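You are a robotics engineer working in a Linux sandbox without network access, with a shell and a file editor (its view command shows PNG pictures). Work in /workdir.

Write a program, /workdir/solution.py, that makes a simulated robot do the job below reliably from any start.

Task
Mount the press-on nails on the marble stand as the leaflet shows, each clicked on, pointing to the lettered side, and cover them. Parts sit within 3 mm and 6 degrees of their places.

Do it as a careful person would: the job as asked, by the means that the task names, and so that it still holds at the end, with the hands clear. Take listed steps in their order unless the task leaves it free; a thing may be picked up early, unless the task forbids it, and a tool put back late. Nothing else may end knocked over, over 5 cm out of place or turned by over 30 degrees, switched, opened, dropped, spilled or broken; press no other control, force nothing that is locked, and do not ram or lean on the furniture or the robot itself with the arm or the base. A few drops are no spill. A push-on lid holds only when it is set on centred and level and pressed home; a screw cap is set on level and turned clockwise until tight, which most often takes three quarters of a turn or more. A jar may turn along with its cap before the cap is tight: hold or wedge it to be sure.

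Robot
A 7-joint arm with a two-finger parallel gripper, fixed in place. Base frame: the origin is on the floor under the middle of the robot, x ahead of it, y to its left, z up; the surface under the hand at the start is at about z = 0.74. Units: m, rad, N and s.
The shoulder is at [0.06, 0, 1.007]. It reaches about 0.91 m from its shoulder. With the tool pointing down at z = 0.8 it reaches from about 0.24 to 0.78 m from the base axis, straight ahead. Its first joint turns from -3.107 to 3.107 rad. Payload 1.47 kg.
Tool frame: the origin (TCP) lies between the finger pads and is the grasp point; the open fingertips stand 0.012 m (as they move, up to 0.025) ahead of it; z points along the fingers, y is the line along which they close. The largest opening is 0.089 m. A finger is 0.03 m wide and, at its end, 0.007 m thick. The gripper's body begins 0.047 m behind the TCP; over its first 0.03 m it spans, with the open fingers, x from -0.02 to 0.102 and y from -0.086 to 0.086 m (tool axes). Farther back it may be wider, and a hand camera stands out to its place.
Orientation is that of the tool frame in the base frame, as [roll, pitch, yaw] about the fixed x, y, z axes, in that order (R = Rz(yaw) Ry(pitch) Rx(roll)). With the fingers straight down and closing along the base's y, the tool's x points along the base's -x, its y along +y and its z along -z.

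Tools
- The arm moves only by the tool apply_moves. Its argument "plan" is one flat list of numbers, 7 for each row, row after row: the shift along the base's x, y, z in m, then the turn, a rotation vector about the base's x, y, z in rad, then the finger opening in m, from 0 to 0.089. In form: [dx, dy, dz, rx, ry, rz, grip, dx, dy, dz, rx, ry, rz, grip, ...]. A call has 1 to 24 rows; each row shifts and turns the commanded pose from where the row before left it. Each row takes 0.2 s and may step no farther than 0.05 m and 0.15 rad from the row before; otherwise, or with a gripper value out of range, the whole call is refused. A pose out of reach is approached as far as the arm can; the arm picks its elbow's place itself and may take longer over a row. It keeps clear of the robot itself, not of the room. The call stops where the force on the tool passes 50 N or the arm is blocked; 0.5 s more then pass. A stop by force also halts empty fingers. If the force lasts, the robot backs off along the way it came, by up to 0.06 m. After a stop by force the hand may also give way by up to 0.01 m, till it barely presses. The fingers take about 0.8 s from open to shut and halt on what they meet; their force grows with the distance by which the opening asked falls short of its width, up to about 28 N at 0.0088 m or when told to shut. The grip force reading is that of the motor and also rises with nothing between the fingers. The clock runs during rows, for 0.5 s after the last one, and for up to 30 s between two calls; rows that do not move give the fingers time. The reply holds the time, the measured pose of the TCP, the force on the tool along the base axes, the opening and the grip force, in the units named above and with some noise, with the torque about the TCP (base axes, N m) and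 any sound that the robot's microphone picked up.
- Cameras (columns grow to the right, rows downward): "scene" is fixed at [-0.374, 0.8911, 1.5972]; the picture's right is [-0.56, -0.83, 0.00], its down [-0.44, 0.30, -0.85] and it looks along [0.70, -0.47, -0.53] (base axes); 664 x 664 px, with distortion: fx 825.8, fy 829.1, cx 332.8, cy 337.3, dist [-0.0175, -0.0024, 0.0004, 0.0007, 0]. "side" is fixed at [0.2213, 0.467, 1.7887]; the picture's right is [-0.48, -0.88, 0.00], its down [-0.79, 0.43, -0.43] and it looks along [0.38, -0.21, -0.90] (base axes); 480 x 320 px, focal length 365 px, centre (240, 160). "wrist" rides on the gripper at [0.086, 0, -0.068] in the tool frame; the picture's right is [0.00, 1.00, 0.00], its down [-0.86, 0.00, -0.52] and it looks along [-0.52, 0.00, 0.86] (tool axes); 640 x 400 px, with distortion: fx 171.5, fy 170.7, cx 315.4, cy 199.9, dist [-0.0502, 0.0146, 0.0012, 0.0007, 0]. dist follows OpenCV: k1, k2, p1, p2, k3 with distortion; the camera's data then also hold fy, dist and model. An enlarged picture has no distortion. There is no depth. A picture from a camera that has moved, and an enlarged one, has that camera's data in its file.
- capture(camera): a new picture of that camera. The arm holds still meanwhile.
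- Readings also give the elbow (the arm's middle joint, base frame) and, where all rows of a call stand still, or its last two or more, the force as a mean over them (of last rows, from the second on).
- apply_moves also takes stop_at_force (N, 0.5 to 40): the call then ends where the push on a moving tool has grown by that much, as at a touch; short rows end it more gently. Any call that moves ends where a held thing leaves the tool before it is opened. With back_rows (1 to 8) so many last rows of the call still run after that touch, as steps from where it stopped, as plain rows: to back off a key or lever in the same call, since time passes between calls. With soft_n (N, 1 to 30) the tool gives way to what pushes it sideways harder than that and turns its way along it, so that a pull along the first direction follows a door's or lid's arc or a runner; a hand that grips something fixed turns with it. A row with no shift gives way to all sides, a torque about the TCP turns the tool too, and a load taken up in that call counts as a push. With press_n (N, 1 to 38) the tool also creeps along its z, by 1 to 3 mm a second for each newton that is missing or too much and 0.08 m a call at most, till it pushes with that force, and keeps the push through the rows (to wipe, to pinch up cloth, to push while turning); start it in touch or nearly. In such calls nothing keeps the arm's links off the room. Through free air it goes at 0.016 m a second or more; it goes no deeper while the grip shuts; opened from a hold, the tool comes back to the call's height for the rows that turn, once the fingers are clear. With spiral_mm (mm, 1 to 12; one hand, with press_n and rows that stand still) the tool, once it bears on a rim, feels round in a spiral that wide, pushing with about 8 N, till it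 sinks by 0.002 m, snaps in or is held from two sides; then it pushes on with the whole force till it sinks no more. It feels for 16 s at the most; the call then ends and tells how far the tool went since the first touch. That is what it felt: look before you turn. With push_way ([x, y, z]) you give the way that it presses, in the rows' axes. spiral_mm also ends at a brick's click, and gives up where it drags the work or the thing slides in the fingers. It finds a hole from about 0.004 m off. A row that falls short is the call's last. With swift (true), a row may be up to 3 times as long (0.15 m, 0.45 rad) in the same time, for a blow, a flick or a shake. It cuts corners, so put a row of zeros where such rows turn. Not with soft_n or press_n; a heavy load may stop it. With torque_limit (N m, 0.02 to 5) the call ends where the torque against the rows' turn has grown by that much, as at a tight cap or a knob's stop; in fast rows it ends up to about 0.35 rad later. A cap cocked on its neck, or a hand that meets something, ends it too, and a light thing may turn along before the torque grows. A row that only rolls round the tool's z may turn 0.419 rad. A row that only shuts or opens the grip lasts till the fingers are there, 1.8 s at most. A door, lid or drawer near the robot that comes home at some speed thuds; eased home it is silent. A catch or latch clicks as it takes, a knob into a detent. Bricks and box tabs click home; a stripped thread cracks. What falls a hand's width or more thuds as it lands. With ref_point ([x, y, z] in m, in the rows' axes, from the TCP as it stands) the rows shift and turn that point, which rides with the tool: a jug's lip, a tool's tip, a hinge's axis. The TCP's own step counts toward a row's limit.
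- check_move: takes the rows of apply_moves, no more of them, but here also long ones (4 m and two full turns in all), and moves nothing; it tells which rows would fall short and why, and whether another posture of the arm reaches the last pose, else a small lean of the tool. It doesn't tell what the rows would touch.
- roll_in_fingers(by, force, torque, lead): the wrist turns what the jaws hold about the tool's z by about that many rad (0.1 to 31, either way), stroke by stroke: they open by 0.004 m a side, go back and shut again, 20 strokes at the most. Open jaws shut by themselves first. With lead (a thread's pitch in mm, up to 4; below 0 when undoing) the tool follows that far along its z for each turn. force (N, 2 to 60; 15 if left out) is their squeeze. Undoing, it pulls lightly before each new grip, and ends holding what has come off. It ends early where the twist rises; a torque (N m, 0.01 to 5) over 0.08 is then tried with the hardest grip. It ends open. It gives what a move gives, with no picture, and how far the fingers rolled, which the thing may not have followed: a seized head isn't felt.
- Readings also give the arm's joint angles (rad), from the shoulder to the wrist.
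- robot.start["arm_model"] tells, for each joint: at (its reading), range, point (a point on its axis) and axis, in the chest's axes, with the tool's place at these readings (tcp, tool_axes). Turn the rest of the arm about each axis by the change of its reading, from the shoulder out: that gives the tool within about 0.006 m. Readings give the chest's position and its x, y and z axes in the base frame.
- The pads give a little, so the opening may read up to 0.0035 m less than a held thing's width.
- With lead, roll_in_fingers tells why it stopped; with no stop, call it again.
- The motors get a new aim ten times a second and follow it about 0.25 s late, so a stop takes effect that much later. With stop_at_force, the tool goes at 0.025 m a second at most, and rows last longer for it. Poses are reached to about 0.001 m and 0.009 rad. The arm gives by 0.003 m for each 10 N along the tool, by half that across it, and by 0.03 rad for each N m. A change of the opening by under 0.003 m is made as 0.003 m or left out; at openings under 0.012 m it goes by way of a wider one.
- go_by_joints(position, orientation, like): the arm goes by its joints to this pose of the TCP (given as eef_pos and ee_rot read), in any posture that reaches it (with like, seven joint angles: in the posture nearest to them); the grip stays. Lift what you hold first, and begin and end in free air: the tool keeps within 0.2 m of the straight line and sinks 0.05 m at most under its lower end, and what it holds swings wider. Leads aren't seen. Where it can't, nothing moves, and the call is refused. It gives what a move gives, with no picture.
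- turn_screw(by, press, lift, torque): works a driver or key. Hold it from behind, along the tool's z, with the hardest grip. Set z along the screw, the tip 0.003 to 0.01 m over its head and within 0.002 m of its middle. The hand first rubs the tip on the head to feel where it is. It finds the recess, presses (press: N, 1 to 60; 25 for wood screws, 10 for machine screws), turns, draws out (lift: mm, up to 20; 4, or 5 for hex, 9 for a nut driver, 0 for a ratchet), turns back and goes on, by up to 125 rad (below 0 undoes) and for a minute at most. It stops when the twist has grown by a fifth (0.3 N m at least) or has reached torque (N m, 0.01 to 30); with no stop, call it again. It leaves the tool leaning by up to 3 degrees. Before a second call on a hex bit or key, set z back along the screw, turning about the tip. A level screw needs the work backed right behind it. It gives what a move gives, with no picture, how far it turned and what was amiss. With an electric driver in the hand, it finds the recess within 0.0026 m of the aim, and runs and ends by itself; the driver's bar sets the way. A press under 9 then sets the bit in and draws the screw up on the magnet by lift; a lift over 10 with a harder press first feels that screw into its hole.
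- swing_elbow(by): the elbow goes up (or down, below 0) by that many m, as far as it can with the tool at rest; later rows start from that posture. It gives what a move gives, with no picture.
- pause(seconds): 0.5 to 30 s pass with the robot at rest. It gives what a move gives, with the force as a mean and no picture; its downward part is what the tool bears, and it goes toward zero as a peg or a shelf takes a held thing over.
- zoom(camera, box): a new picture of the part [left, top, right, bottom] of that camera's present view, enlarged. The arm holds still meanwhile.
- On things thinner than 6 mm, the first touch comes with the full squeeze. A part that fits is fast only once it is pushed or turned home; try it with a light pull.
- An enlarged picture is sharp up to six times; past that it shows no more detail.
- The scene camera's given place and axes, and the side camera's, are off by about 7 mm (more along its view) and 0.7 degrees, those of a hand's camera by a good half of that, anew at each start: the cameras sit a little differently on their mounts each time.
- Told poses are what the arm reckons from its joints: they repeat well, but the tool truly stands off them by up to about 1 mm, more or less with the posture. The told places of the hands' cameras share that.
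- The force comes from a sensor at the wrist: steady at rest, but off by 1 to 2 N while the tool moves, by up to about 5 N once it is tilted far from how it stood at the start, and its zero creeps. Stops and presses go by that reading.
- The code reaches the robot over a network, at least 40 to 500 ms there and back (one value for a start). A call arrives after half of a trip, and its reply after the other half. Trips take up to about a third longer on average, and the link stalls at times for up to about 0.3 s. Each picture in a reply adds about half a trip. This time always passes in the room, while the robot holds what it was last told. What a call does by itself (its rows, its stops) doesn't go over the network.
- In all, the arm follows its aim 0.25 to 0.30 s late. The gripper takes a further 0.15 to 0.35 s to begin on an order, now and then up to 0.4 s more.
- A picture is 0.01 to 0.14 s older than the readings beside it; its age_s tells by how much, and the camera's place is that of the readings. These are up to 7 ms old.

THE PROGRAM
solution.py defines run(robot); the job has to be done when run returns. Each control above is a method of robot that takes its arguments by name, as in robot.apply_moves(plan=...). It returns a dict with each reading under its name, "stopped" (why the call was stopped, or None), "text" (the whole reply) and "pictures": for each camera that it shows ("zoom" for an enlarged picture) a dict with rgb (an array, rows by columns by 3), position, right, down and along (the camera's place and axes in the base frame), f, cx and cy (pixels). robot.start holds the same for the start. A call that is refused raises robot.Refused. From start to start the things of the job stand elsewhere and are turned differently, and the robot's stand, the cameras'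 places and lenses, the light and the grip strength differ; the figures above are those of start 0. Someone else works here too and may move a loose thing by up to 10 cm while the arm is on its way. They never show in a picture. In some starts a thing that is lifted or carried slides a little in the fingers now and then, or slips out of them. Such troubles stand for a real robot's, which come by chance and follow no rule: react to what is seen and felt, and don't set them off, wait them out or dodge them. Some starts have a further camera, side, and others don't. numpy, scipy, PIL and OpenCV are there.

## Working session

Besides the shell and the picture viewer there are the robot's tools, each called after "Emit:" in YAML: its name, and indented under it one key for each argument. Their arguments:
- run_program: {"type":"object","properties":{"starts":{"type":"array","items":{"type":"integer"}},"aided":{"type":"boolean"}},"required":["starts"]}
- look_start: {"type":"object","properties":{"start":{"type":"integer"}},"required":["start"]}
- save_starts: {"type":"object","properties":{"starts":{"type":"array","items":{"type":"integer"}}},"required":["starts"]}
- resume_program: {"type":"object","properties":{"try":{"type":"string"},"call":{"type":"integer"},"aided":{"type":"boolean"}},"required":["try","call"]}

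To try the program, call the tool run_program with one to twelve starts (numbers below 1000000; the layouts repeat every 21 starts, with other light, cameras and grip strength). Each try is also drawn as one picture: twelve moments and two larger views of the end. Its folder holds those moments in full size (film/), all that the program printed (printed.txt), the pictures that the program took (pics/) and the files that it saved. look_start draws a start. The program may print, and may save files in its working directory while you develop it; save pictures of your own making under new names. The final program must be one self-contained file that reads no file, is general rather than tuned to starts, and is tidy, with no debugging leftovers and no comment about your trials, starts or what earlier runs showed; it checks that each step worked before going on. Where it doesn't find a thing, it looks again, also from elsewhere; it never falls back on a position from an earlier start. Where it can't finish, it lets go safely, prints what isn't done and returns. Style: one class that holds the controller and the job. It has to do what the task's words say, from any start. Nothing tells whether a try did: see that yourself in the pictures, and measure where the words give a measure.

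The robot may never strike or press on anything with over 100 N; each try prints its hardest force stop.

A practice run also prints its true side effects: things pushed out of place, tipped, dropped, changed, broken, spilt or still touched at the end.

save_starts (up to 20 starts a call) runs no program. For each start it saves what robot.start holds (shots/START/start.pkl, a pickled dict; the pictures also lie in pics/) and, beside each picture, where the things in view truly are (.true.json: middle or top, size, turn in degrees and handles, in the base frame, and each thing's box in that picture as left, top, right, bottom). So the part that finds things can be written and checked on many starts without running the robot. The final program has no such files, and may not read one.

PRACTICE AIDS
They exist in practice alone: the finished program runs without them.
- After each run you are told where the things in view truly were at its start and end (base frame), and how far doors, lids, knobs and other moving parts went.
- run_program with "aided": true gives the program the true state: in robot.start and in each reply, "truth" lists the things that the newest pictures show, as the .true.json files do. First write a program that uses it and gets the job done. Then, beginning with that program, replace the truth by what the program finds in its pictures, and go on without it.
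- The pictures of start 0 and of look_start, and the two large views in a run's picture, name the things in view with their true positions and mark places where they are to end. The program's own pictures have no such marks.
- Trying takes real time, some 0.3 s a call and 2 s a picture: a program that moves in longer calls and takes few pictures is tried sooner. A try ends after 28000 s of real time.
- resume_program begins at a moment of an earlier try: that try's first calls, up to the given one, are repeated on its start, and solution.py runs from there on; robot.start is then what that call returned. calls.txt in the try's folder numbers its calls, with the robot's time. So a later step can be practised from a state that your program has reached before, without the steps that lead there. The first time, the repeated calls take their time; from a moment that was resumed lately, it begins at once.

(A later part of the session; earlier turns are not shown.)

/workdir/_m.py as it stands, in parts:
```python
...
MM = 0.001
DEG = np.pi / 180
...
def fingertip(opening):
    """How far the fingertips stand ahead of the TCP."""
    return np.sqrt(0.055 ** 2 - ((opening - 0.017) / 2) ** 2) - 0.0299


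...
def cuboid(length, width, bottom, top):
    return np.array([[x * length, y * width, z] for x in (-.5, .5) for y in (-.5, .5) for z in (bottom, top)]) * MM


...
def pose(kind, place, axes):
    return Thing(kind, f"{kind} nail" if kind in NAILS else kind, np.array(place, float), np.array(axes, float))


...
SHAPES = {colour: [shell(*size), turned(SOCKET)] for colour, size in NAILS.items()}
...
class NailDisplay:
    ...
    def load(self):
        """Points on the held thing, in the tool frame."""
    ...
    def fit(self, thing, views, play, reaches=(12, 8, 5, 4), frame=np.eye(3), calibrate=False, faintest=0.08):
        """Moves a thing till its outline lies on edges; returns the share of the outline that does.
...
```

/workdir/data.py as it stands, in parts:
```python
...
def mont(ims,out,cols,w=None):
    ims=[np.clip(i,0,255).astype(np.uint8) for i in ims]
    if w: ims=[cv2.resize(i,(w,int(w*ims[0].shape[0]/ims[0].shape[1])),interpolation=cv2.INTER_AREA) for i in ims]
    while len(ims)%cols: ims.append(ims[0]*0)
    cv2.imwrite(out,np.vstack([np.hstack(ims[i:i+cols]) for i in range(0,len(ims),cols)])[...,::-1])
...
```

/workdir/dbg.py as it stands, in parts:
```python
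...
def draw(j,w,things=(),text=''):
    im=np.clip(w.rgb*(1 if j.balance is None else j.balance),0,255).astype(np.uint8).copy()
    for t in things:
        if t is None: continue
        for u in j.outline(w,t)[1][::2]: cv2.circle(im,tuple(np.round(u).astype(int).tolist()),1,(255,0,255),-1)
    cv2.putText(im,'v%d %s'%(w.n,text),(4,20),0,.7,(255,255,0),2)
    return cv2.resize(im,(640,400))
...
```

```bash
cd /workdir && cat src/c_camera.py src/d_vision.py
```

```text
    # ---- Pictures

    @staticmethod
    def camera_axes(picture):
        return Rotation.from_matrix(np.transpose([picture[key] for key in ("right", "down", "along")])).as_matrix()

    def picture(self, target, reach):
        """An enlarged picture of the hand camera that shows this much above and below a point."""
        lens = self.lens
        height, width = lens["rgb"].shape[:2]
        seen = (self.axes @ self.mount_axes).T @ (target - self.tcp - self.axes @ self.mount_place)
        ray = seen[:2] / max(seen[2], 0.02)
        k1, k2 = lens.get("dist", (0, 0))[:2]
        centre = ray * (1 + k1 * (ray @ ray) + k2 * (ray @ ray) ** 2) * lens["f"] + (lens["cx"], lens["cy"])
        half = np.clip(lens["f"] * reach / max(seen[2], 0.02), height / 12, height / 2) * np.array([width / height, 1])
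        centre = np.clip(centre, half, (width, height) - half)
        box = [int(round(value)) for value in (*(centre - half), *(centre + half))]
        shot = self.robot.zoom(camera="wrist", box=box)["pictures"]["zoom"]
        return self.view(shot, self.tcp, self.axes, self.width)

    def view(self, shot, tcp, axes, opening):
        rgb = np.asarray(shot["rgb"], np.float32)
        return Record(rgb=rgb, soft=cv2.GaussianBlur(np.sqrt(rgb), (0, 0), 1.0), f=shot["f"],
                      centre=np.array([shot["cx"], shot["cy"]]), place=np.array(shot["position"], float),
                      axes=self.camera_axes(shot), tcp=tcp, tool=axes, opening=opening, classes=None)

    def eye(self, view, error=None):
        """Where the camera truly stood."""
        error = self.mount_error if error is None else error
        return view.place + view.axes @ error[:3], view.axes @ cv2.Rodrigues(error[3:])[0]

    def project(self, view, points, error=None):
        place, axes = self.eye(view, error)
        seen = (points - place) @ axes
        return seen[..., :2] / np.maximum(seen[..., 2:], 0.01) * view.f + view.centre

    def ground_point(self, view, pixels, height):
        """Where the rays through pixels meet a level plane."""
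        place, axes = self.eye(view)
        flat = (np.asarray(pixels, float) - view.centre) / view.f
        rays = np.concatenate([flat, np.ones_like(flat[..., :1])], -1) @ axes.T
        return place + rays * (height - place[2]) / np.minimum(rays[..., 2:], -0.05)

    def camera_pose(self, target, yaw, slant, distance, above=0.0):
        """The tool pose that sees a point at a slant from the vertical, so far above the picture's middle."""
        pitch = np.arctan2(-self.mount_axes[0, 2], self.mount_axes[2, 2])
        axes = hand_axes(yaw, slant + above - pitch)
        sight = level(yaw) * np.sin(slant) - UP * np.cos(slant)
        return target - distance * sight - axes @ self.mount_place, axes

    def face(self, target, distance, slants=(30, 45), yaws=None, above=0.0):
        """Brings the camera to a clear view of a point."""
        yaws = np.arange(0, 360, 20) * DEG if yaws is None else yaws
        choices = [(yaw, slant * DEG, far, 0.4 * rank + 12 * (far - distance)) for yaw in yaws
                   for rank, slant in enumerate(slants) for far in (distance, distance + 0.04, distance + 0.09)]
        tcp, axes = map(np.array, zip(*(self.camera_pose(target, *choice[:3], above) for choice in choices)))
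        eyes = tcp + axes @ self.mount_place
        sight = target + unit(eyes - target)[:, None] * np.arange(0.012, 0.12, 0.006)[:, None]
        hidden = np.maximum(0, 0.008 - self.distance(sight, self.solids()[1:])).max(1)
        cost = np.array([choice[3] for choice in choices]) + 300 * hidden
        clear = np.flatnonzero(self.hand_clearance(tcp, axes, self.grip, self.solids()) > 0.02)
        if len(clear):
            joints, effort = self.postures(tcp[clear], axes[clear])
            total = cost[clear] + effort
            if np.isfinite(total.min()):
                best = total.argmin()
                self.travel(tcp[clear[best]], axes[clear[best]], joints[best])
                self.settle()
                return
        raise Setback("no clear view was found")

    def sidestep(self):
        """Shifts the camera for the second picture of a pair."""
        spots = self.tcp + np.array([0.06 * side * self.axes[:, 1] + rise * UP for rise in (0.01, 0.05) for side in (1, -1)])
        axes, solids = np.array([self.axes] * len(spots)), self.solids()
        joints, miss = self.inverse(spots, axes, [self.joints] * len(spots))
        gap = np.minimum(self.hand_clearance(spots, axes, self.grip, solids), self.arm_clearance(joints, solids))
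        free = (gap > 0.012) & (miss < MM)
        if not free.any():
            raise Setback("there was no room for a second picture")
        self.move(spots[free.argmax()])
        self.settle()

    def tiles(self):
        """Overlapping pictures of all the table that is in reach, from other places after a search in vain."""
        side = 1 if self.tcp[1] >= 0 else -1
        for radius, slant, yaw in [(0.68, 30, a) for a in (44, 15, -15, -44)] + [(0.37, 8, a) for a in (-40, 0, 40)]:
            if self.failures["search"]:
                radius, slant, yaw = np.array([radius, slant, 1.25 * yaw]) + self.chance.uniform(-1, 1, 3) * (0.06, 8, 12)
            yaw *= side * DEG
            target = np.r_[self.shoulder[:2], self.table] + radius * level(yaw)
            self.face(target, 0.36 / np.cos(slant * DEG), (slant,), yaw + np.array([0, -10, 10]) * DEG, 20 * DEG)
            yield self.picture(target, 0.18)


    # ---- Colours

    def set_balance(self, views):
        """Takes the pale green table top as the reference for colour and brightness."""
        pixels = np.vstack([view.rgb[::6, ::6].reshape(-1, 3) for view in views]) + 1
        tint = np.log(pixels[:, [0, 2]] / pixels[:, 1:2])
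        greenish = (tint.sum(1) < -0.06) & (tint[:, 0] < 0.05) & (tint[:, 1] < 0.1)
        table = pixels[np.linalg.norm(tint - np.median(tint[greenish], 0), axis=1) < 0.04]
        self.balance = (TABLE_TINT / np.median(table / table[:, 1:2], 0)).astype(np.float32)
        self.dim = 0.5 * np.median(table[:, 1])

    def classes(self, view):
        """The colour class of each pixel."""
        if view.classes is None:
            rgb = cv2.GaussianBlur(view.rgb * self.balance, (0, 0), 1.0)
            tone = np.log(rgb + 8)
            red, blue = (np.clip(100 * (tone[..., i] - tone[..., 1]) + 128.5, 0, 255).astype(np.uint8) for i in (0, 2))
            view.classes = NEAREST_COLOUR[red, blue]
            view.classes[(view.classes == CLASS["white"]) & (rgb[..., 1] < self.dim)] = CLASS["dark"]
        return view.classes

    def silhouette(self, view, pieces):
        mask = np.zeros(view.rgb.shape[:2], np.uint8)
        place, axes = self.eye(view)
        for piece in pieces:
            depth = (piece - place) @ axes[:, 2] - 0.03
            front, back = piece[depth > 0, None], piece[None, depth <= 0]
            share = depth[depth > 0, None] / (depth[depth > 0, None] - depth[None, depth <= 0])
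            if len(front):
                paint(mask, self.project(view, np.vstack([front[:, 0], *(front + (back - front) * share[..., None])])))
        return mask

    @staticmethod
    def fingers(view):
        half, tip = view.opening / 2 / MM, fingertip(view.opening) / MM
        shape = np.array([(x, half + y, tip + z) for x in (-16, 16)
                          for y, z in ((0, 1), (9, 1), (0, -40), (24, -40), (52, -70))]) * MM
        return [(shape * (1, side, 1)) @ view.tool.T + view.tcp for side in (-1, 1)]

    def known(self, without=None):
        return [thing for thing in self.things() + [self.leaflet] if thing is not without]

    def sightings(self, view):
        """Patches that have the colour and the size of a part and do not belong to a known thing."""
        classes = self.classes(view)
        place, axes = self.eye(view)
        centre = self.ground_point(view, np.array(classes.shape[::-1]) / 2, self.table)
        scale = view.f * MM / ((centre - place) @ axes[:, 2])
        taken = [piece for thing in self.known() for piece in corners(thing)]
        taken = self.silhouette(view, self.fingers(view)) | cv2.dilate(self.silhouette(view, taken), disc(3 * scale))
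        found = []
        for kind, (colour, thin, least, most, height) in LOOKS.items():
            mask = ((classes == CLASS[colour]) & (taken == 0)).astype(np.uint8)
            if kind == "white":
                mask[self.pale_ground(view, scale) > 0] = 0
            mask = cv2.morphologyEx(cv2.morphologyEx(mask, cv2.MORPH_OPEN, disc(thin * scale)),
                                    cv2.MORPH_CLOSE, disc(5 * scale))
            _, _, stats, centres = cv2.connectedComponentsWithStats(mask)
            for area, pixel in zip(stats[1:, cv2.CC_STAT_AREA], centres[1:]):
                point = self.ground_point(view, pixel, self.table + height * MM)
                area = area * ((point - place) @ axes[:, 2] / view.f / MM) ** 2
                fringe = kind in NAILS and any(other.kind in NAILS and other.kind != kind and other.area > 0.1 * area
                                               and np.linalg.norm(other.place - point) < 0.018 for other in found)
                if least < area < most and not fringe and self.on_table(point) > 0.012 \
                        and self.distance(point, self.scenery()) > -0.005:
                    found.append(Record(kind=kind, place=point, eye=place, ray=unit(point - place), area=area))
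        return found

    def pale_ground(self, view, scale):
        """Where the marble or a glare on the cover could be taken for something white."""
        stand = self.stand
        mask = self.silhouette(view, corners(stand, [cuboid(*MARBLE), cuboid(*PLATE)]))
        mask[self.silhouette(view, corners(stand, [cuboid(*PLATE[:2], PLATE[3], PLATE[3])])) > 0] = 0
        hole = turned([(10.5, PLATE[3])])
        mask |= self.silhouette(view, corners(stand, [hole + (i * HOLE_PITCH, 0, 0) for i in range(-2, 3)]))
        if self.cover:
            mask |= self.silhouette(view, corners(self.cover, [cuboid(*COVER[:2], COVER[3], COVER[3])]))
        return cv2.dilate(mask, disc(6 * scale))

    def on_table(self, point):
        """How far inside the table's edge a point lies."""
        return cv2.pointPolygonTest(self.table_top, (float(point[0]), float(point[1])), True)

    # ---- Outlines

    def outline(self, view, thing):
        """Points on a thing's outline in a picture, their pixels and the outline's normals there."""
        place, axes = self.eye(view)
        hulls = []
        for piece in corners(thing):
            pixels = self.project(view, piece)
            order = cv2.convexHull(pixels.astype(np.float32), returnPoints=False)[:, 0]
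            sides = np.roll(pixels[order], -1, 0) - pixels[order]
            hulls.append((piece[order], pixels[order], sides, unit(sides[:, ::-1] * (1, -1))))
        towards = thing.axes[:, 2] * np.sign((place - thing.place) @ thing.axes[:, 2])
        found = []
        for points, pixels, sides, normals in hulls:
            lengths = np.linalg.norm(sides, axis=1)
            marks = np.r_[0, np.cumsum(lengths)]
            along = np.arange(1.5, marks[-1], 3)
            i = np.searchsorted(marks, along) - 1
            j, share, depth = (i + 1) % len(points), (along - marks[i]) / lengths[i], (points - place) @ axes[:, 2]
            spots = pixels[i] + sides[i] * share[:, None]
            share = share * depth[i] / (share * depth[i] + (1 - share) * depth[j])
            points = points[i] + (points[j] - points[i]) * share[:, None]
            free = np.ones(len(i), bool)
            for piece, (_, others, _, outward) in zip(corners(thing), hulls):
                outside = ((spots + 2 * normals[i]) @ outward.T - (others * outward).sum(1)).max(1) > 0
                free &= outside | (points @ towards > (piece @ towards).max() + 2.5 * MM)
            found.append(np.c_[points, spots, normals[i]][free])
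        found = np.vstack(found)
        found = found[((found[:, 3:5] > 8) & (found[:, 3:5] < np.array(view.rgb.shape[1::-1]) - 8)).all(1)]
        behind = self.silhouette(view, self.fingers(view))[found[:, 4].astype(int), found[:, 3].astype(int)] > 0
        between = np.abs((found[:, :3] - view.tcp) @ view.tool[:, 1]) < view.opening / 2 + MM
        return np.split(found[~behind | between], [3, 5], 1)

    @staticmethod
    def edges(view, pixels, normals, reach, faintest):
        """How far along each normal the best edge lies, and whether there is one."""
        steps = np.arange(-reach, reach + 1)
        path = (pixels[:, None] + steps[:, None] * normals[:, None]).astype(np.float32)
        slope = np.gradient(cv2.remap(view.soft, path[..., 0], path[..., 1], cv2.INTER_LINEAR,
                                      borderMode=cv2.BORDER_REPLICATE), axis=1)
        grey = slope.mean(2, keepdims=True)
        strength = np.sqrt((grey ** 2).sum(2) + 6 * ((slope - grey) ** 2).sum(2))
        best = (strength * np.exp(-0.5 * (steps / (0.8 * reach)) ** 2))[:, 1:-1].argmax(1) + 1
        before, peak, after = (strength[np.arange(len(best)), best + k] for k in (-1, 0, 1))
        fine = np.clip(0.5 * (before - after) / np.minimum(before - 2 * peak + after, -1e-6), -1, 1)
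        return steps[best] + fine, (peak > faintest) & (peak >= np.maximum(before, after))

    def fit(self, thing, views, play, reaches=(12, 8, 5, 4), frame=np.eye(3), calibrate=False, faintest=0.08):
        """Moves a thing till its outline lies on edges; returns the share of the outline that does.

        play is how far it may be off: three shifts in mm and three turns in degrees, along the frame's axes.
        """
        play = np.r_[np.multiply(play[:3], MM), np.multiply(play[3:], DEG), calibrate * np.repeat([4 * MM, DEG], 3)]
        gone = np.zeros(12)
        for reach in reaches:
            rows, misses, total = [np.zeros((0, 12))], [np.zeros(0)], 0
            for view in views:
                points, pixels, normals = self.outline(view, thing)
                if len(points):
                    offsets, seen = self.edges(view, pixels, normals, reach, faintest)
                    place, axes = self.eye(view)
                    pull = np.c_[normals * view.f, -((pixels - view.centre) * normals).sum(1)] @ axes.T
                    pull /= ((points - place) @ axes[:, 2])[:, None]
                    rows.append(np.c_[pull @ frame, np.cross(points - thing.place, pull) @ frame,
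                                      -pull @ view.axes, -np.cross(points - place, pull) @ axes][seen] * play)
                    misses.append(offsets[seen])
                    total += len(points)
            rows, misses, step = np.vstack(rows), np.concatenate(misses), np.zeros(12)
            for softness in (reach / 2, reach / 3, reach / 4, reach / 5):
                weights = 0.15 / (1 + ((misses - rows @ step) / softness) ** 2)
                step = np.linalg.solve(rows.T @ (rows * weights[:, None]) + np.eye(12), rows.T @ (weights * misses) - gone)
            gone += step
            thing.place = thing.place + frame @ (step * play)[:3]
            thing.axes = turn(frame @ (step * play)[3:6]) @ thing.axes
            self.mount_error = self.mount_error + (step * play)[6:]
        return (np.abs(misses - rows @ step) < 1.5).sum() / max(total, 40)

    def likeness(self, view, thing, evidence):
        """A map of how well a thing's colours match a picture, by the pixel at which its middle is set."""
        shrink, masks = evidence
        half = 40
        origin = self.project(view, middle(thing))
        stencil = np.zeros((2 * half + 1, 2 * half + 1, 2), np.float32)
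        layers = [((self.project(view, piece) - origin) * shrink + half, (0, 1) if thing.kind in NAILS and i else (2, 0))
                  for i, piece in enumerate(corners(thing))]
        for pixels, value in layers[::-1 if (self.eye(view)[0] - thing.place) @ thing.axes[:, 2] > 0 else 1]:
            paint(stencil, pixels, value)
        return cv2.matchTemplate(cv2.copyMakeBorder(masks, *[half] * 4, cv2.BORDER_CONSTANT), stencil, cv2.TM_CCORR)

    def recognise(self, kind, near, views, known=(), attitude=None):
        """The pose of a thing that pictures show near a point, with the share of its outline that they bear out.

        Where its attitude is given, so is its height, and one picture is enough.
        """
        if attitude is None:
            attitudes = [Rotation.from_euler("xyz", (roll, pitch, yaw), degrees=True).as_matrix()
                         for roll, pitch in RESTS.get(kind, NAIL_RESTS)
                         for yaw in (range(0, 360, 15) if kind in NAILS or roll else (0,))]
            grid, play = np.mgrid[-18:19:1.5, -18:19:1.5, -24:25:2], (6, 6, 6, 20, 20, 20)
        else:
            attitudes, grid, play = [attitude], np.mgrid[-12:13:0.75, -12:13:0.75, :1], (6, 6, 0, 0, 0, 10)
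        grid = grid.reshape(3, -1).T * MM + near
        grid = grid[grid[:, 2] > self.table]
        windows, guides = [], []
        for view in views:
            place, axes = self.eye(view)
            shrink = 1.5 / MM * ((near - place) @ axes[:, 2]) / view.f
            corner = self.project(view, near) * shrink - 72
            masks = np.dstack([self.classes(view) == CLASS[name] for name in (LOOKS[kind][0], "white")])
            masks[self.silhouette(view, [piece for thing in known for piece in corners(thing)]) > 0] = False
            guide = masks[..., 0] | (masks[..., 1] & (kind in NAILS))
            guide = cv2.morphologyEx(guide.astype(np.float32), cv2.MORPH_CLOSE, disc(2 / shrink))
            guides.append(Record(**{**vars(view), "soft": np.dstack([cv2.GaussianBlur(3 * guide, (0, 0), 2)] * 3)}))
            masks = cv2.warpAffine(masks - np.float32(0.4), np.c_[np.eye(2) * shrink, -corner], (144, 144))
            windows.append((view, (shrink, masks), corner))

        def scores(thing, points):
            total = 0
            for view, evidence, corner in windows:
                at = np.clip(self.project(view, points) * evidence[0] - corner + 0.5, 0, 143).astype(int)
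                total = total + self.likeness(view, thing, evidence)[at[:, 1], at[:, 0]]
            return total

        guesses = []
        for axes in attitudes:
            guess = pose(kind, near, axes)
            guess.place += near - middle(guess)
            found = scores(guess, grid)
            guess.place, guess.score = guess.place + grid[found.argmax()] - near, found.max()
            guesses.append(guess)
        guesses = [pose(kind, guess.place, guess.axes) for guess in sorted(guesses, key=lambda guess: -guess.score)[:5]
                   for _ in range(2)]
        for rank, guess in enumerate(guesses):
            if rank % 2 == 0:
                self.fit(guess, guides, play, (24, 16, 10))
            guess.share = self.fit(guess, views, play, (14, 10, 8, 6, 5, 4)[2 - 2 * (rank % 2):])
            guess.score = scores(guess, middle(guess)[None])[0]
        most = max(1.0, *(guess.score for guess in guesses))
        return max(guesses, key=lambda guess: guess.share + guess.score / most)

    def face_cover(self, cover, views):
        """Turns the cover about its knob till its faint edges match; returns the share that does."""
        def support(yaw):
            case, strengths = pose("case", cover.place, turn((yaw - 90) * DEG * UP)), [[]]
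            for view in views:
                _, pixels, normals = self.outline(view, case)
                if len(pixels):
                    offsets, seen = self.edges(view, pixels, normals, 4, 0.04)
                    strengths.append(seen & (np.abs(offsets) < 2))
            return np.concatenate(strengths).sum()

        case = pose("case", cover.place, turn((max(range(-90, 90), key=support) - 90) * DEG * UP))
        share = self.fit(case, views, (0.5, 0.5, 0, 0, 0, 2), (5, 4, 4), faintest=0.04)
        cover.axes = case.axes
        return share
```

```bash
cd /workdir && cat src/e_survey.py src/f_grasp.py src/dev_log.py dbg.py lg.sh src/x_comp.py
```

```text
    # ---- The lie of the table

    def overhead(self, views, height, weights):
        """A map, seen from straight above, of the weights of the colours that pictures show at a height."""
        values = np.array([weights.get(name, 0) for name in COLOURS], np.float32)
        ground = np.dstack([MAP_GRID, np.full(MAP_GRID.shape[:2], self.table + height * MM)])
        total, count = np.zeros((2, *ground.shape[:2]), np.float32)
        for view in views:
            pixels = self.project(view, ground).astype(np.float32)
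            open_view = 1 - self.silhouette(view, self.fingers(view)).astype(np.float32)
            total += cv2.remap(values[self.classes(view)] * open_view, pixels, None, cv2.INTER_LINEAR)
            count += cv2.remap(open_view, pixels, None, cv2.INTER_LINEAR)
        return total / np.maximum(count, 1)

    def search_map(self, kind, chart, boxes, yaws):
        """Where a pattern of boxes (length, width, offset across, weight) matches a map best, and how well."""
        size = int(max(box[0] for box in boxes) * MM / MAP_STEP * 0.6) + 10
        padded = cv2.copyMakeBorder(chart, size, size, size, size, cv2.BORDER_CONSTANT)
        best = -np.inf, None
        for yaw in yaws:
            axes = turn((yaw - 90) * DEG * UP)
            stencil = np.zeros((2 * size + 1,) * 2, np.float32)
            for length, width, offset, weight in boxes:
                points = (cuboid(length, width, 0, 0) + (0, offset * MM, 0)) @ axes.T
                paint(stencil, points[:, :2] / MAP_STEP + size, weight)
            _, score, _, (column, row) = cv2.minMaxLoc(cv2.matchTemplate(padded, stencil / np.abs(stencil).sum(),
                                                                         cv2.TM_CCORR))
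            if score > best[0]:
                best = score, pose(kind, [*MAP_GRID[row, column], self.table], axes)
        return best

    @staticmethod
    def patches(chart, least):
        """The outlines of the patches of a map that cover at least so many square metres."""
        outlines = cv2.findContours((chart > 0.5).astype(np.uint8), cv2.RETR_EXTERNAL, cv2.CHAIN_APPROX_SIMPLE)[0]
        return [MAP_GRID[outline[:, 0, 1], outline[:, 0, 0]].astype(np.float32) for outline in outlines
                if cv2.contourArea(outline) * MAP_STEP ** 2 > least]

    def map_stand(self, views):
        """Finds the stand; its y axis points away from the lettered side, which faces the robot."""
        chart = self.overhead(views, MARBLE[3], {"white": 1, "dark": 1})
        score, stand = self.search_map("marble", chart, [(MARBLE[0] + 50, MARBLE[1] + 50, 0, -1), (*MARBLE[:2], 0, 1)],
                                       range(-90, 90, 4))
        if score < 0.25 or self.on_table(stand.place) < 0:
            raise Setback("the stand was not found")
        self.fit(stand, views, (8, 8, 0, 0, 0, 3), (10, 6))
        stand = pose("stand", stand.place, stand.axes)
        self.fit(stand, views, (4, 4, 0, 0, 0, 2), (10, 8, 6, 4), calibrate=not self.calibrated)
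        self.place_stand(stand)

    def place_stand(self, stand):
        """Takes a new pose for the stand, and for all that sits on it."""
        for thing in self.things():
            if thing.seat is not None:
                twist = stand.axes @ self.stand.axes.T
                thing.place, thing.axes = stand.place + twist @ (thing.place - self.stand.place), twist @ thing.axes
        self.stand = stand

    def map_table(self, views):
        """Finds the table's edges and the large things that the hand has to keep clear of."""
        chart = cv2.morphologyEx(self.overhead(views, 0, {"table": 1, "mat": 1}), cv2.MORPH_OPEN, disc(9))
        self.table_top = cv2.convexHull(max(self.patches(chart, 0), key=cv2.contourArea))
        inside = paint(np.zeros(chart.shape, np.float32), (self.table_top[:, 0] - MAP_GRID[0, 0]) / MAP_STEP)
        self.clutter, self.boards = [], []
        for patch in self.patches(self.overhead(views, 0, {"cloth": 2}) * inside, 0.003):
            centre, (length, width), yaw = cv2.minAreaRect(patch)
            heap = pose("cloth", [*centre, self.table], turn(yaw * DEG * UP))
            self.clutter.append(self.solid(heap, length / MM, width / MM, 0, 85, 0.3 * min(length, width) / MM))
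        chart = self.overhead(views, BOARD[3], {"wood": 1, "holder": 1}) * inside
        for _ in range(2):
            score, board = self.search_map("board", chart, [(BOARD[0] + 20, BOARD[1] + 20, 0, -1), (*BOARD[:2], 0, 1)],
                                           range(-90, 90, 4))
            if score > 0.45:
                self.fit(board, views, (6, 6, 0, 0, 0, 3), (8, 5, 4))
                self.boards.append(board)
                paint(chart, (corners(board)[0][:, :2] - MAP_GRID[0, 0]) / MAP_STEP, 0)
        chart = self.overhead(views, 0, {"white": 1, "dark": 1, "table": -1}) * inside
        _, self.leaflet = self.search_map("leaflet", chart, [(LEAFLET[0] + 60, 60, 0, -1), (LEAFLET[0], 30, 15, 1)],
                                          range(-45, 46, 3))
        self.fit(self.leaflet, views, (10, 10, 0, 0, 0, 3), (10, 6, 4))

    # ---- Choosing a grasp

    @staticmethod
    def square_pinches(thing):
        """Ways to pinch a part between opposite faces, in its own frame, with the box that the pads have to miss."""
        def pinch(centre, line, width, depths, missed=None):
            return Record(centre=np.multiply(centre, MM), line=line, width=width * MM, skew=np.zeros(3), depths=depths,
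                          missed=missed, cost=0.3 * bool(missed))

        x, y, z = np.eye(3)
        if thing.kind == "holder":
            lines = [level(yaw) for yaw in np.arange(0, 180, 20) * DEG] if tilt(thing) < 20 * DEG else [
                thing.axes.T @ unit(np.cross(thing.axes[:, 2], UP))]
            return ([pinch((0, 0, 10.5), line, 19.7, (6, 4)) for line in lines]
                    + [pinch((0, 0, 36), line, 17.7, (8, 5), (24, 24, 0, 15, 12)) for line in lines])
        length, width = NAILS[thing.kind]
        return [pinch((-1.5, 0, 11), y, max(width, 12.5), (8, 6, 4)), pinch((1, 0, 11), y, max(width, 12.5), (2.5,)),
                pinch((0.08 * length, 0, 14.7), x, length, (7, 5, 4, 3.2, 2.5)),
                pinch((0, 0, 4.5), x, 12.5, (5, 3.5), (length, width + 2, 10, 18)), pinch((0, 0, 8.3), z, 16.8, (5, 4))]

    @staticmethod
    def skew_pinches(thing):
        """Pinches along any level line, between the outermost points, where friction holds them."""
        points, found = np.vstack(SHAPES[thing.kind]), []
        for yaw in np.arange(0, 180, 10) * DEG:
            line = thing.axes.T @ level(yaw)
            span = points @ line
            one, other = points[span > span.max() - 0.4 * MM], points[span < span.min() + 0.4 * MM]
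            apart = np.linalg.norm(np.cross(one[:, None] - other, line), axis=2)
            i, j = np.unravel_index(apart.argmin(), apart.shape)
            if apart[i, j] < 0.55 * np.ptp(span):
                found.append(Record(centre=(one[i] + other[j]) / 2, line=line, width=np.ptp(span), missed=None,
                                    skew=(one[i] - other[j]) / 2, depths=(5, 3.5, 2.2),
                                    cost=1 + 3 * apart[i, j] / np.ptp(span)))
        return found

    def upright_grasps(self, thing):
        """Grasps from straight above that fit the way in which a thing is set on the stand."""
        if tilt(thing) > 3 * DEG:
            return []
        if thing.kind == "holder":
            yaws, width, tips = np.arange(0, 360, 15) * DEG, 19.7 * MM, 9.5 * MM
        elif thing.kind == "cover":
            yaws, width, tips = [heading(thing.axes[:, 1])], 16 * MM, 69 * MM
        else:
            yaws, width, tips = [heading(-thing.axes[:, 0])], max(NAILS[thing.kind][1], 12.5) * MM, 3 * MM
        tcp = thing.place + (tips + fingertip(width)) * UP
        grasps = [Record(tcp=tcp, axes=hand_axes(yaw), width=width, opening=width + 2 * room, cost=cost, put=None,
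                         centre=thing.place, line=None if thing.kind not in NAILS else thing.axes[:, 1])
                  for yaw in yaws for room, cost in ROOMS]
        return self.clear_grasps(thing, grasps)

    def clear_grasps(self, thing, grasps):
        """The grasps that the hand can come down to without brushing anything, at a cost for small gaps."""
        floors, obstacles, kept = self.floors(), self.obstacles(thing), []
        for width, opening in {(grasp.width, grasp.opening) for grasp in grasps}:
            group = [grasp for grasp in grasps if (grasp.width, grasp.opening) == (width, opening)]
            tcp, axes = np.array([grasp.tcp for grasp in group]), np.array([grasp.axes for grasp in group])
            low = np.minimum(*(self.hand_clearance(tcp, axes, span, floors) for span in (width, opening)))
            good = np.flatnonzero(low > SKIN + 0.6 * MM)
            if len(good):
                gap = np.min([self.hand_clearance(tcp[good] + rise * UP, axes[good], opening, obstacles)
                              for rise in (0, 0.012, 0.025)], 0)
                for i, room in zip(good, gap):
                    group[i].cost += 250 * max(0, 8 * MM - room)
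                    kept += [group[i]] * int(room > 1.8 * MM)
        return kept

    def turning_grasps(self, thing, pinches):
        """Grasps by which a part can be set down elsewhere, more upright if possible, each with the lean to do so."""
        points = np.vstack(corners(thing))[::3]
        ups = np.array([hand_axes(0, lean)[2] for lean in LEANS])
        grasps = []
        for pinch in pinches:
            centre, line, width = thing.place + thing.axes @ pinch.centre, thing.axes @ pinch.line, pinch.width
            if abs(line[2]) > 0.45:
                continue
            if abs(line[2]) < 0.15:
                line = unit(line * (1, 1, 0))
            down = unit(line * line[2] - UP)
            group = []
            for side, lean in product((1, -1), LEANS):
                axes = turn(side * line * -lean) @ np.column_stack([np.cross(side * line, down), side * line, down])
                skew = np.abs(thing.axes @ pinch.skew @ axes)
                group += [Record(tcp=centre - axes @ (along * MM, 0, fingertip(width) - depth * MM - skew[2]), axes=axes,
                                 width=width, opening=width + 2 * room, centre=centre, line=line, frame=(side, lean),
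                                 cost=pinch.cost + cost + 0.03 * abs(along) + 2.5 / depth + 3 * abs(line[2])
                                 + 0.4 * abs(lean))
                          for along, depth, (room, cost) in product((-11, -8, -4, 0, 4, 8, 11), pinch.depths, ROOMS)
                          if abs(along) + skew[0] / MM < 12 and (abs(along) in (0, 8) or tilt(thing) > 20 * DEG)]
            group = self.clear_grasps(thing, group)
            if not group:
                continue
            tcp, axes = np.array([grasp.tcp for grasp in group]), np.array([grasp.axes for grasp in group])
            balls = self.hand_balls(width)
            lowest = (balls[:, :3] @ ups.T - balls[:, 3:] - 4 * MM * (balls[:, 3:] > 0.01)).min(0)
            under = (((points - tcp[:, None]) @ axes) @ ups.T).min(1)
            drop = np.maximum(0, under - lowest + 0.6 * MM)
            slant = np.arccos(np.clip((thing.axes[:, 2] @ axes) @ ups.T, -1, 1)) / DEG
            steep = np.abs((thing.axes[:, 0] @ axes) @ ups.T) * (thing.kind in NAILS)
            costs = np.where(slant < (22 if thing.kind in NAILS else 8), slant / 12,
                             np.where(slant < 110, 5 + np.abs(slant - 90) / 20, 8 + slant / 90))
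            costs = costs + 5 * steep + 0.5 * drop / MM + 0.4 * np.abs(LEANS) + 1000 * (drop > 3 * MM)
            if pinch.missed:
                costs[self.hand_clearance(tcp, axes, width, [self.solid(thing, *pinch.missed)]) < 0] += 1000
            best = {}
            for grasp, row in zip(group, costs):
                grasp.cost, grasp.put = grasp.cost + row.min(), LEANS[row.argmin()]
                if grasp.cost < getattr(best.get(grasp.frame), "cost", 1000):
                    best[grasp.frame] = grasp
            grasps += best.values()
        return grasps

    def choose(self, grasps, doubt):
        """The cheapest grasp that the arm reaches.  Doubt varies the choice after a failure."""
        for grasp in grasps:
            grasp.cost += doubt * self.chance.random()
        grasps = sorted(grasps, key=lambda grasp: grasp.cost)
        for first in range(0, len(grasps), 48):
            batch = grasps[first:first + 48]
            joints, effort = self.postures(np.array([grasp.tcp for grasp in batch]),
                                           np.array([grasp.axes for grasp in batch]))
            total = 0.3 * effort + [grasp.cost for grasp in batch]
            if np.isfinite(total.min()):
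                grasp = batch[total.argmin()]
                grasp.joints = joints[total.argmin()]
                return grasp
        return None

    def plan(self, thing):
        doubt = 0.8 * min(self.failures[thing.kind], 4)
        direct = self.choose(self.upright_grasps(thing), doubt)
        if thing.kind == "cover" or direct and direct.cost < 1.6 + doubt:
            return direct
        square = self.choose(self.turning_grasps(thing, self.square_pinches(thing)), doubt)
        if square and square.cost < 7.5 + doubt:
            return square
        skew = self.choose(self.turning_grasps(thing, self.skew_pinches(thing)), doubt)
        return min(filter(None, (square, skew)), key=lambda grasp: grasp.cost, default=None) or direct


import pickle, time, traceback
np.set_printoptions(suppress=True, linewidth=200, precision=2)
def brief(x):
    if isinstance(x, Thing):
        return '<%s %s rpy%s s%.2f%s>' % (x.kind, (x.place*1e3).round(1), Rotation.from_matrix(x.axes).as_euler('xyz', degrees=True).round(1), x.share, '' if x.seat is None else ' seat%d' % x.seat)
    if isinstance(x, Record):
        if hasattr(x, 'rgb'): return 'v%d' % x.n
        if hasattr(x, 'put'): return 'grasp(w%.1f o%.1f tcp%s lean%.0f put%s c%.1f)' % (x.width*1e3, x.opening*1e3, (x.tcp*1e3).round(1), -np.degrees(np.arcsin(x.axes[2,0])), None if x.put is None else round(x.put/DEG), x.cost)
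        return 'rec'
    if isinstance(x, np.ndarray): return str((x*1e3).round(1)) if x.shape == (3,) else 'arr'
    if isinstance(x, (list, tuple)): return '[' + ' '.join(brief(y) for y in x[:3]) + (' ..]' if len(x) > 3 else ']')
    if isinstance(x, float): return '%.4g' % x
    return str(x) if not callable(x) else 'fn'
class Dev(NailDisplay):
    n = 0; depth = 0; t = 0; calls = 0; quiet = 0
    out = None
    def log(self, *a):
        if Dev.out is None: Dev.out = open('log.txt', 'w')
        print('%6.1f #%d %s' % (self.t, self.calls, ' ' * self.depth), *a, file=Dev.out, flush=True)
    def read(self, reply):
        self.t = reply.get('time', 0)
        if reply.get('heard') or reply.get('stopped'): self.log('!', reply.get('heard'), (reply.get("stopped") or "")[:38], (np.array(reply['eef_pos'])*1e3).round(1), np.array(reply['ft_force']), 'w%.1f' % (reply['width']*1e3))
        super().read(reply)
    def view(self, shot, tcp, axes, opening):
        self.n += 1
        held = self.held and pose(self.held.kind, self.held.place, self.held.axes)
        pickle.dump(dict(shot={k: (cv2.imencode('.png', v)[1] if k == 'rgb' else v) for k, v in shot.items()}, tcp=tcp, axes=axes, opening=opening, tag=self.task, truth=self.truth,
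                         state=dict({k: getattr(self, k) for k in 'balance dim table_top table mount_error clutter haze'.split()},
                                    **{k: (lambda x: x and vars(x))(getattr(self, k)) for k in ('stand', 'cover', 'leaflet', 'held')},
                                    **{k: [vars(x) for x in getattr(self, k)] for k in ('parts', 'boards')})), open('v%03d.pkl' % self.n, 'wb'))
        v = super().view(shot, tcp, axes, opening); v.n = self.n
        return v
    def fit(self, thing, views, play, *a, **k):
        before = pose(thing.kind, thing.place, thing.axes)
        share = super().fit(thing, views, play, *a, **k)
        if not self.quiet:
            self.log('fit', thing.kind, brief(views), 's%.2f' % share, 'd', ((thing.place - before.place)*1e3).round(2), (rotvec(thing.axes @ before.axes.T)/DEG).round(2), *(['mount', self.mount_error/np.repeat([MM, DEG], 3)] if k.get('calibrate') else []))
        return share
    def recognise(self, kind, near, views, known=(), attitude=None):
        self.quiet += 1; r = super().recognise(kind, near, views, known, attitude); self.quiet -= 1
        self.log('recognise', brief(views), brief(r), 'd', ((middle(r) - near)*1e3).round(2), '' if attitude is None else 'dyaw %.1f' % (rotvec(r.axes @ attitude.T)[2]/DEG))
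        return r
    def hold(self, thing):
        super().hold(thing); self.log('hold', (thing.place_in_hand*1e3).round(2), 'w%.1f' % (self.width*1e3), brief(thing))
    def reach(self, tcp, axes=None):
        super().reach(tcp, axes); self.log('reach', (tcp*1e3).round(1), 'err', ((self.tcp - tcp)*1e3).round(2), '' if axes is None else (rotvec(self.axes @ axes.T)/DEG).round(2))
    def feel_down(self, depth, force=2.5, step=MM):
        a = self.tcp; r = super().feel_down(depth, force, step); self.log('feel_down %.1f' % (depth*1e3), r, ((self.tcp - a)*1e3).round(2), self.force); return r
def traced(name):
    plain = getattr(Dev, name)
    def f(self, *a, **k):
        self.log(name, *[brief(x) for x in a]); self.depth += 1; t0 = time.process_time()
        try:
            r = plain(self, *a, **k)
            if r is not None and name not in ('survey', 'calibrate', 'look_in_hand'): self.log('->', brief(r), 'cpu %.1f' % (time.process_time() - t0))
            return r
        except Setback as e:
            self.log('SETBACK', e); raise
        finally: self.depth -= 1
    setattr(Dev, name, f)
for name in 'survey calibrate search inspect note plan pick release set_aside insert line_up press confirm mount push_home straighten let_go'.split(): traced(name)
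def run(robot):
    pickle.dump(dict(robot.start), open('start.pkl', 'wb'))
    Dev.truth = None
    d = Dev(robot)
    def counted(name):
        plain = getattr(robot, name)
        def f(**k):
            try: r = plain(**k)
            except robot.Refused as e: d.log('REFUSED', name, str(e)[:200]); raise
            d.calls += 1
            if name == 'zoom': d.truth = r.get('truth')
            return r
        setattr(robot, name, f)
    for name in ('apply_moves', 'go_by_joints', 'pause', 'zoom'): counted(name)
    try: d.work()
    except Exception: print(traceback.format_exc()[-700:])
    print('t %.0f calls %d pics %d cpu %.0f' % (d.t, d.calls, d.n, time.process_time()))
import numpy as np, cv2, pickle, glob, os, sys, subprocess
from data import mont, Rb
subprocess.run('cd /workdir; cat src/a_head.py > _m.py; echo >> _m.py; cat src/b_motion.py src/c_camera.py src/d_vision.py src/e_survey.py src/f_grasp.py src/g_find.py src/h_job.py >> _m.py',shell=True)
from _m import *
np.set_printoptions(suppress=True,linewidth=170,precision=2)
def load(run,n,j=None):
    d='runs/'+run
    if j is None:
        r=Rb(); r.start=pickle.load(open(d+'/start.pkl','rb')); j=NailDisplay(r)
    v=pickle.load(open(d+'/v%03d.pkl'%n,'rb')); v['shot']['rgb']=cv2.imdecode(v['shot']['rgb'],1)
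    st=v['state']; mk=lambda x: x and Thing(**{k:w for k,w in x.items() if k in Thing.__dataclass_fields__})
    for k,x in st.items(): setattr(j,k,[mk(y) for y in x] if k in('parts','boards') else mk(x) if k in('stand','cover','leaflet','held') else x)
    if j.held: j.held=min([t for t in j.things() if t.kind==j.held.kind],key=lambda t:np.linalg.norm(t.place-j.held.place))
    j.tcp,j.axes,j.width=v['tcp'],v['axes'],v['opening']; j.grip=j.width
    if 'joints' in v: j.joints=v['joints']
    w=j.view(v['shot'],v['tcp'],v['axes'],v['opening']); w.truth=v['truth']; w.n=n
    return j,w
def draw(j,w,things=(),text=''):
    im=np.clip(w.rgb*(1 if j.balance is None else j.balance),0,255).astype(np.uint8).copy()
    for t in things:
        if t is None: continue
        for u in j.outline(w,t)[1][::2]: cv2.circle(im,tuple(np.round(u).astype(int).tolist()),1,(255,0,255),-1)
    cv2.putText(im,'v%d %s'%(w.n,text),(4,20),0,.7,(255,255,0),2)
    return cv2.resize(im,(640,400))
def sheet_of(items,cols=3,w=500,over=True):
    ims=[]
    for run,n in items:
        j,v=load(run,n); ims.append(draw(j,v,j.things() if over else [],run[4:]))
    mont(ims,'m.png',cols,w)
if __name__=='__main__':
    items=[];over=True
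    for a in sys.argv[1:]:
        if a=='raw': over=False
        elif '_' in a: run=a
        else: items.append((run,int(a)))
    sheet_of(items,over=over)
#!/bin/sh
# lg.sh dir pattern before after [nth]
f=runs/$1/log.txt; n=$(grep -n "$2" $f | sed -n "${5:-1}p" | cut -d: -f1); a=$((n-$3)); [ $a -lt 1 ] && a=1
sed -n "${a},$((n+$4))p" $f | sed -E 's/: the force on the tool changed[^[]*/ /; s/: the force on the tool ch/ /; s/  +/ /g; s/\[ /[/g' | cut -c1-170

def work(self):
    self.haze=90; views=list(self.tiles()); self.set_balance(views); self.map_table(views); self.map_stand(views)
    self.stand_clear(0); data=[]
    for along in (HOLE_PITCH*1.5,-HOLE_PITCH*1.5):
        self.over_stand(along,0.11); self.picture(self.tcp+.02*self.axes[:,2],.02); self.reach(self.tcp-0.072*UP); self.feel_down(.026)
        u=np.zeros(6); rec=[]
        def go(d):
            nonlocal u
            d=np.array(d,float)*np.repeat([MM,DEG],3); r=self.robot.apply_moves(plan=[*map(float,d),0.]); r2=self.robot.pause(seconds=.7); self.read(r2); u=u+d
            rec.append(dict(u=u.copy(),tcp=self.tcp,axes=self.axes,q=self.joints,f=self.force,m=np.array(r2['moment']),f0=np.array(r['ft_force']),tcp0=np.array(r['eef_pos']),stop=r['stopped'],t=r2['time']))
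        go([0]*6)
        for i in range(4): go([-1.5,0,-3,0,0,0])
        for d in ([2,0,0,0,0,0],[-4,0,0,0,0,0],[2,2,0,0,0,0],[0,-4,0,0,0,0],[0,2,0,0,1,0],[0,0,0,0,-2,0],[0,0,0,1,1,0],[0,0,0,-1,0,0],[0]*6): go(d)
        for i in range(4): go([1.5,0,3,0,0,0])
        data.append(rec); self.rise(.08)
    pickle.dump(data,open('comp.pkl','wb'))
Dev.work=work
```

View /workdir/start0/pics/000_side.png

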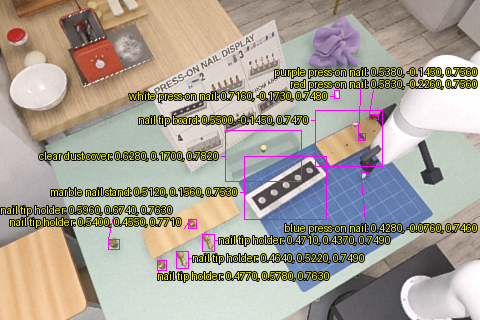

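```bash
cd /workdir && cat u1.py u2.py u4.py; ls runs | tail -20; ls runs/015_start0 | head -30
```

```text
from dbg import *
import re
def inhand(run):
    L=open('runs/'+run+'/log.txt').read().split('\n'); out=[]; first=None
    for i,l in enumerate(L):
        if ' insert ' in l: first=True
        m=re.search(r'recognise \[v(\d+)\]',l)
        if m and 'fit stand' in L[i-1] and 'line_up' in L[i-2]: out.append((int(m.group(1)),first)); first=False
    return out
if __name__=='__main__':
  ims=[]
  for run in ['014_start%d'%s for s in range(4)]:
    j=None
    for n,first in inhand(run):
        j,v=load(run,n,j); t=j.held
        if first: p0,a0=t.place_in_hand.copy(),t.axes_in_hand.copy(); print(); print(run[4:],n,t.kind,(p0*1e3).round(1),end=' '); k=0
        k+=1
        if k>3: continue
        c=pose(t.kind,j.tcp+j.axes@p0,j.axes@a0)
        s=j.fit(c,[v],(2,2,0,0,0,3*(t.kind!='holder')),(12,8,6,5,4),j.axes)
        d=j.axes.T@(c.place-j.tcp)-p0
        e=pose(t.kind,c.place,c.axes); s2=j.fit(e,[v],(3,2,3,0,0,3*(t.kind!='holder')),(6,5,4),j.axes); d2=j.axes.T@(e.place-j.tcp)-p0
        print('| %.2f %5.2f %5.2f z%.1f'%(s,d[0]*1e3,d[1]*1e3,d2[2]*1e3),end=' ')
        if t.kind!='holder' and k<3 and run[-1] in '23': ims.append(draw(j,v,[c],t.kind)[50:350,220:420])
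  mont(ims[:21],'m.png',7)
from dbg import *
from u1 import inhand
import time
def tru(v,t):
    T=v.truth; T=T['things'] if isinstance(T,dict) else T
    T=[x for x in T if (x['name']=='nail tip holder')==(t.kind=='holder')]
    return min(T,key=lambda x:np.linalg.norm(x['centre']-middle(t)))
ims=[]
for run in ['014_start%d'%s for s in range(4)]:
    j=None
    for n,first in inhand(run):
        j,v=load(run,n,j); t=j.held
        if t.kind=='holder': continue
        if first: p0,a0=t.place_in_hand.copy(),t.axes_in_hand.copy(); print(); print(run[4:],n,t.kind[:4],end=' '); k=0
        k+=1
        if k>4: continue
        G=[]
        for dx in (0,-2,2):
          for roll in (0,-10,10):
            c=pose(t.kind,j.tcp+j.axes@p0,j.axes@a0); m=c.place+c.axes[:,2]*.012; c.axes=turn(c.axes[:,0]*roll*DEG)@c.axes; c.place=m-c.axes[:,2]*.012+j.axes[:,0]*dx*MM
            c.share=j.fit(c,[v],(2,2,0,6,4,4),(12,8,6,5,4),j.axes); G.append(c)
        c=max(G,key=lambda c:c.share); d=j.axes.T@(c.place-j.tcp)-p0; r=Rotation.from_matrix(c.axes).as_euler('xyz',degrees=True)
        print('| %.2f %4.1f %4.1f r%3.0f p%3.0f T%d'%(c.share,d[0]*1e3,d[1]*1e3,r[0],r[1],tru(v,t)['tilt']),end=' ')
        if t.kind in('red','white') and k<3: ims.append(draw(j,v,[c],t.kind)[50:350,220:420])
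mont(ims[:21],'m.png',7)
from dbg import *
from scipy.optimize import least_squares
data=[]
for s in range(4):
    j,v=load('015_start%d'%s,8)
    for k,rec in enumerate(pickle.load(open('runs/015_start%d/comp.pkl'%s,'rb'))):
        r0=rec[0]
        for r in rec[1:-1]:
            d=np.r_[r['tcp']-r0['tcp'],rotvec(r['axes']@r0['axes'].T)]-(r['u']-r0['u']); W=np.r_[r['f']-r0['f'],r['m']-r0['m']]
            at,_,P,D=j.forward(r['q'][None]); J=np.c_[np.cross(D[0],at[0]-P[0]),D[0]].T; data.append((s,J,d,W))
        print(s,r0['q'],rec[4]['f'],rec[4]['m'])
def C(p,J): return (J*p[:7])@J.T+np.diag([p[7],p[7],p[8],p[9],p[9],p[9]])
def res(p,S=range(4)): return np.concatenate([(np.linalg.solve(C(p*1e-3,J),d)-W)*np.repeat([1,10],3) for s,J,d,W in data if s in S])
p0=np.array([1,1,1,1,2,2,2,.15,.3,30.])
for S in ([0],[1],[2],[3],range(4)):
    r=least_squares(res,p0,bounds=(1e-3,100),args=(S,),loss='soft_l1'); print(r.x,r.fun.reshape(-1,6).std(0))
r=least_squares(lambda q:res(np.r_[[q[0]]*4,[q[1]]*3,.15,.3,30]),[1,2],bounds=(1e-3,100),loss='soft_l1'); print(r.x,r.fun.reshape(-1,6).std(0))
print(C(np.r_[[r.x[0]]*4,[r.x[1]]*3,.15,.3,30],data[0][1]))
012_start4
012_start5
012_start6
012_start7
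012_start9
013_start13
013_start14
013_start15
013_start16
013_start17
013_start18
013_start19
014_start0
014_start1
014_start2
014_start3
015_start0
015_start1
015_start2
015_start3
calls.txt
comp.pkl
film
film.png
log.txt
pics
printed.txt
solution.py
start.pkl
v001.pkl
v002.pkl
v003.pkl
v004.pkl
v005.pkl
v006.pkl
v007.pkl
v008.pkl
v009.pkl
```

```bash
cd /workdir && grep -h -B3 -A2 REFUSED runs/014_start*/log.txt | cut -c1-260 | head -30; cat > u5.py <<'E'
from dbg import *
import _m
tip=fingertip(0)/MM
_m.SHAPES['tips']=[cuboid(30,12.4,tip-9,tip)]
ims=[]
for s in range(4):
  j=None
  for n in (8,9):
    j,v=load('015_start%d'%s,n,j)
    v.opening=.089
    t=pose('tips',v.tcp,v.tool); sh=j.fit(t,[v],(2,2,0,0,0,0),(24,16,10,6,4),v.tool)
    print(s,n,sh,(v.tool.T@(t.place-v.tcp)*1e3),j.mount_error/np.repeat([MM,DEG],3)); ims.append(draw(j,v,[t]))
mont(ims,'m.png',4,400)
E
python3 u5.py
```

```text
 908.5 #638    feel_down 5.3 False [-0.2  0.  -5.2] [ 0.   0.3 -0.2]
 910.1 #639    hold [ 1.28 -0.05 34.53] w20.0 <holder [389.  380.9 740.2] rpy[ 0.4  0.1 43. ] s0.77>
 911.5 #640   insert -2
 914.3 #641    REFUSED go_by_joints it found no way there; nothing moved
 918.1 #642    REFUSED go_by_joints it found no way there; nothing moved
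 923.4 #644    line_up -2
 923.4 #645     fit stand [v80] s0.87 d [-0.06 -0.02  0.  ] [0.   0.   0.04]
--
 981.7 #687    reach [ 539.1 -145.   776.2] err [0.22 0.5  0.58] [ 0.09 -0.   -0.01]
 983.3 #688    hold [ 0.18  0.16 28.64] w12.8 <purple [ 539.1 -144.4  748.2] rpy[  0.    0.  179.7] s0.77>
 984.9 #689   insert 1
 991.2 #692    REFUSED go_by_joints it found no way there; nothing moved
 999.5 #695    line_up 1
 999.5 #696     fit stand [v86] s0.82 d [0.34 0.69 0.  ] [0.   0.   0.08]
--
1759.1 #1263   inspect [blue] [533.1  50.3 752.2]
1766.1 #1267  search
1766.1 #1267   survey
1810.3 #1300    REFUSED go_by_joints it found no way there; nothing moved
1814.5 #1303    fit board [v154 v155 v156 ..] s0.82 d [1.29 0.89 0.  ] [0.   0.   1.73]
1814.5 #1303    fit board [v154 v155 v156 ..] s0.72 d [0.92 1.81 0.  ] [0.   0.   1.85]
--
1899.2 #1364  let_go
1899.2 #1364  search
1899.2 #1364   survey
1911.0 #1371    REFUSED go_by_joints it found no way there; nothing moved
1948.4 #1400    REFUSED go_by_joints it found no way there; nothing moved
1953.7 #1404    fit board [v174 v175 v176 ..] s0.80 d [1.5  1.12 0.  ] [ 0.    0.   -2.05]
1953.7 #1404    fit board [v174 v175 v176 ..] s0.80 d [0.69 1.24 0.  ] [0.   0.   1.91]
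--
0 8 0.21585903083700442 [ 1.57  2.33 -0.  ] [-0.81 -0.21 -0.39 -0.44  0.03 -0.7 ]
0 9 0.23788546255506607 [ 1.47  2.04 -0.  ] [-0.81 -0.21 -0.39 -0.44  0.03 -0.7 ]
1 8 0.593607305936073 [-0.19 -1.65 -0.  ] [ 0.94 -0.26 -4.45 -0.88  0.34 -0.39]
1 9 0.5570776255707762 [-0.14 -1.6  -0.  ] [ 0.94 -0.26 -4.45 -0.88  0.34 -0.39]
2 8 0.3378995433789954 [-2.14 -0.76  0.  ] [ 0.83  0.01 -5.66 -0.07 -0.12 -0.13]
2 9 0.3242009132420091 [-2.16 -0.67 -0.  ] [ 0.83  0.01 -5.66 -0.07 -0.12 -0.13]
3 8 0.20361990950226244 [-1.41  0.08 -0.  ] [-0.27  1.48 -2.09 -0.41  0.32  0.05]
3 9 0.19090909090909092 [-1.89  0.15 -0.  ] [-0.27  1.48 -2.09 -0.41  0.32  0.05]
```

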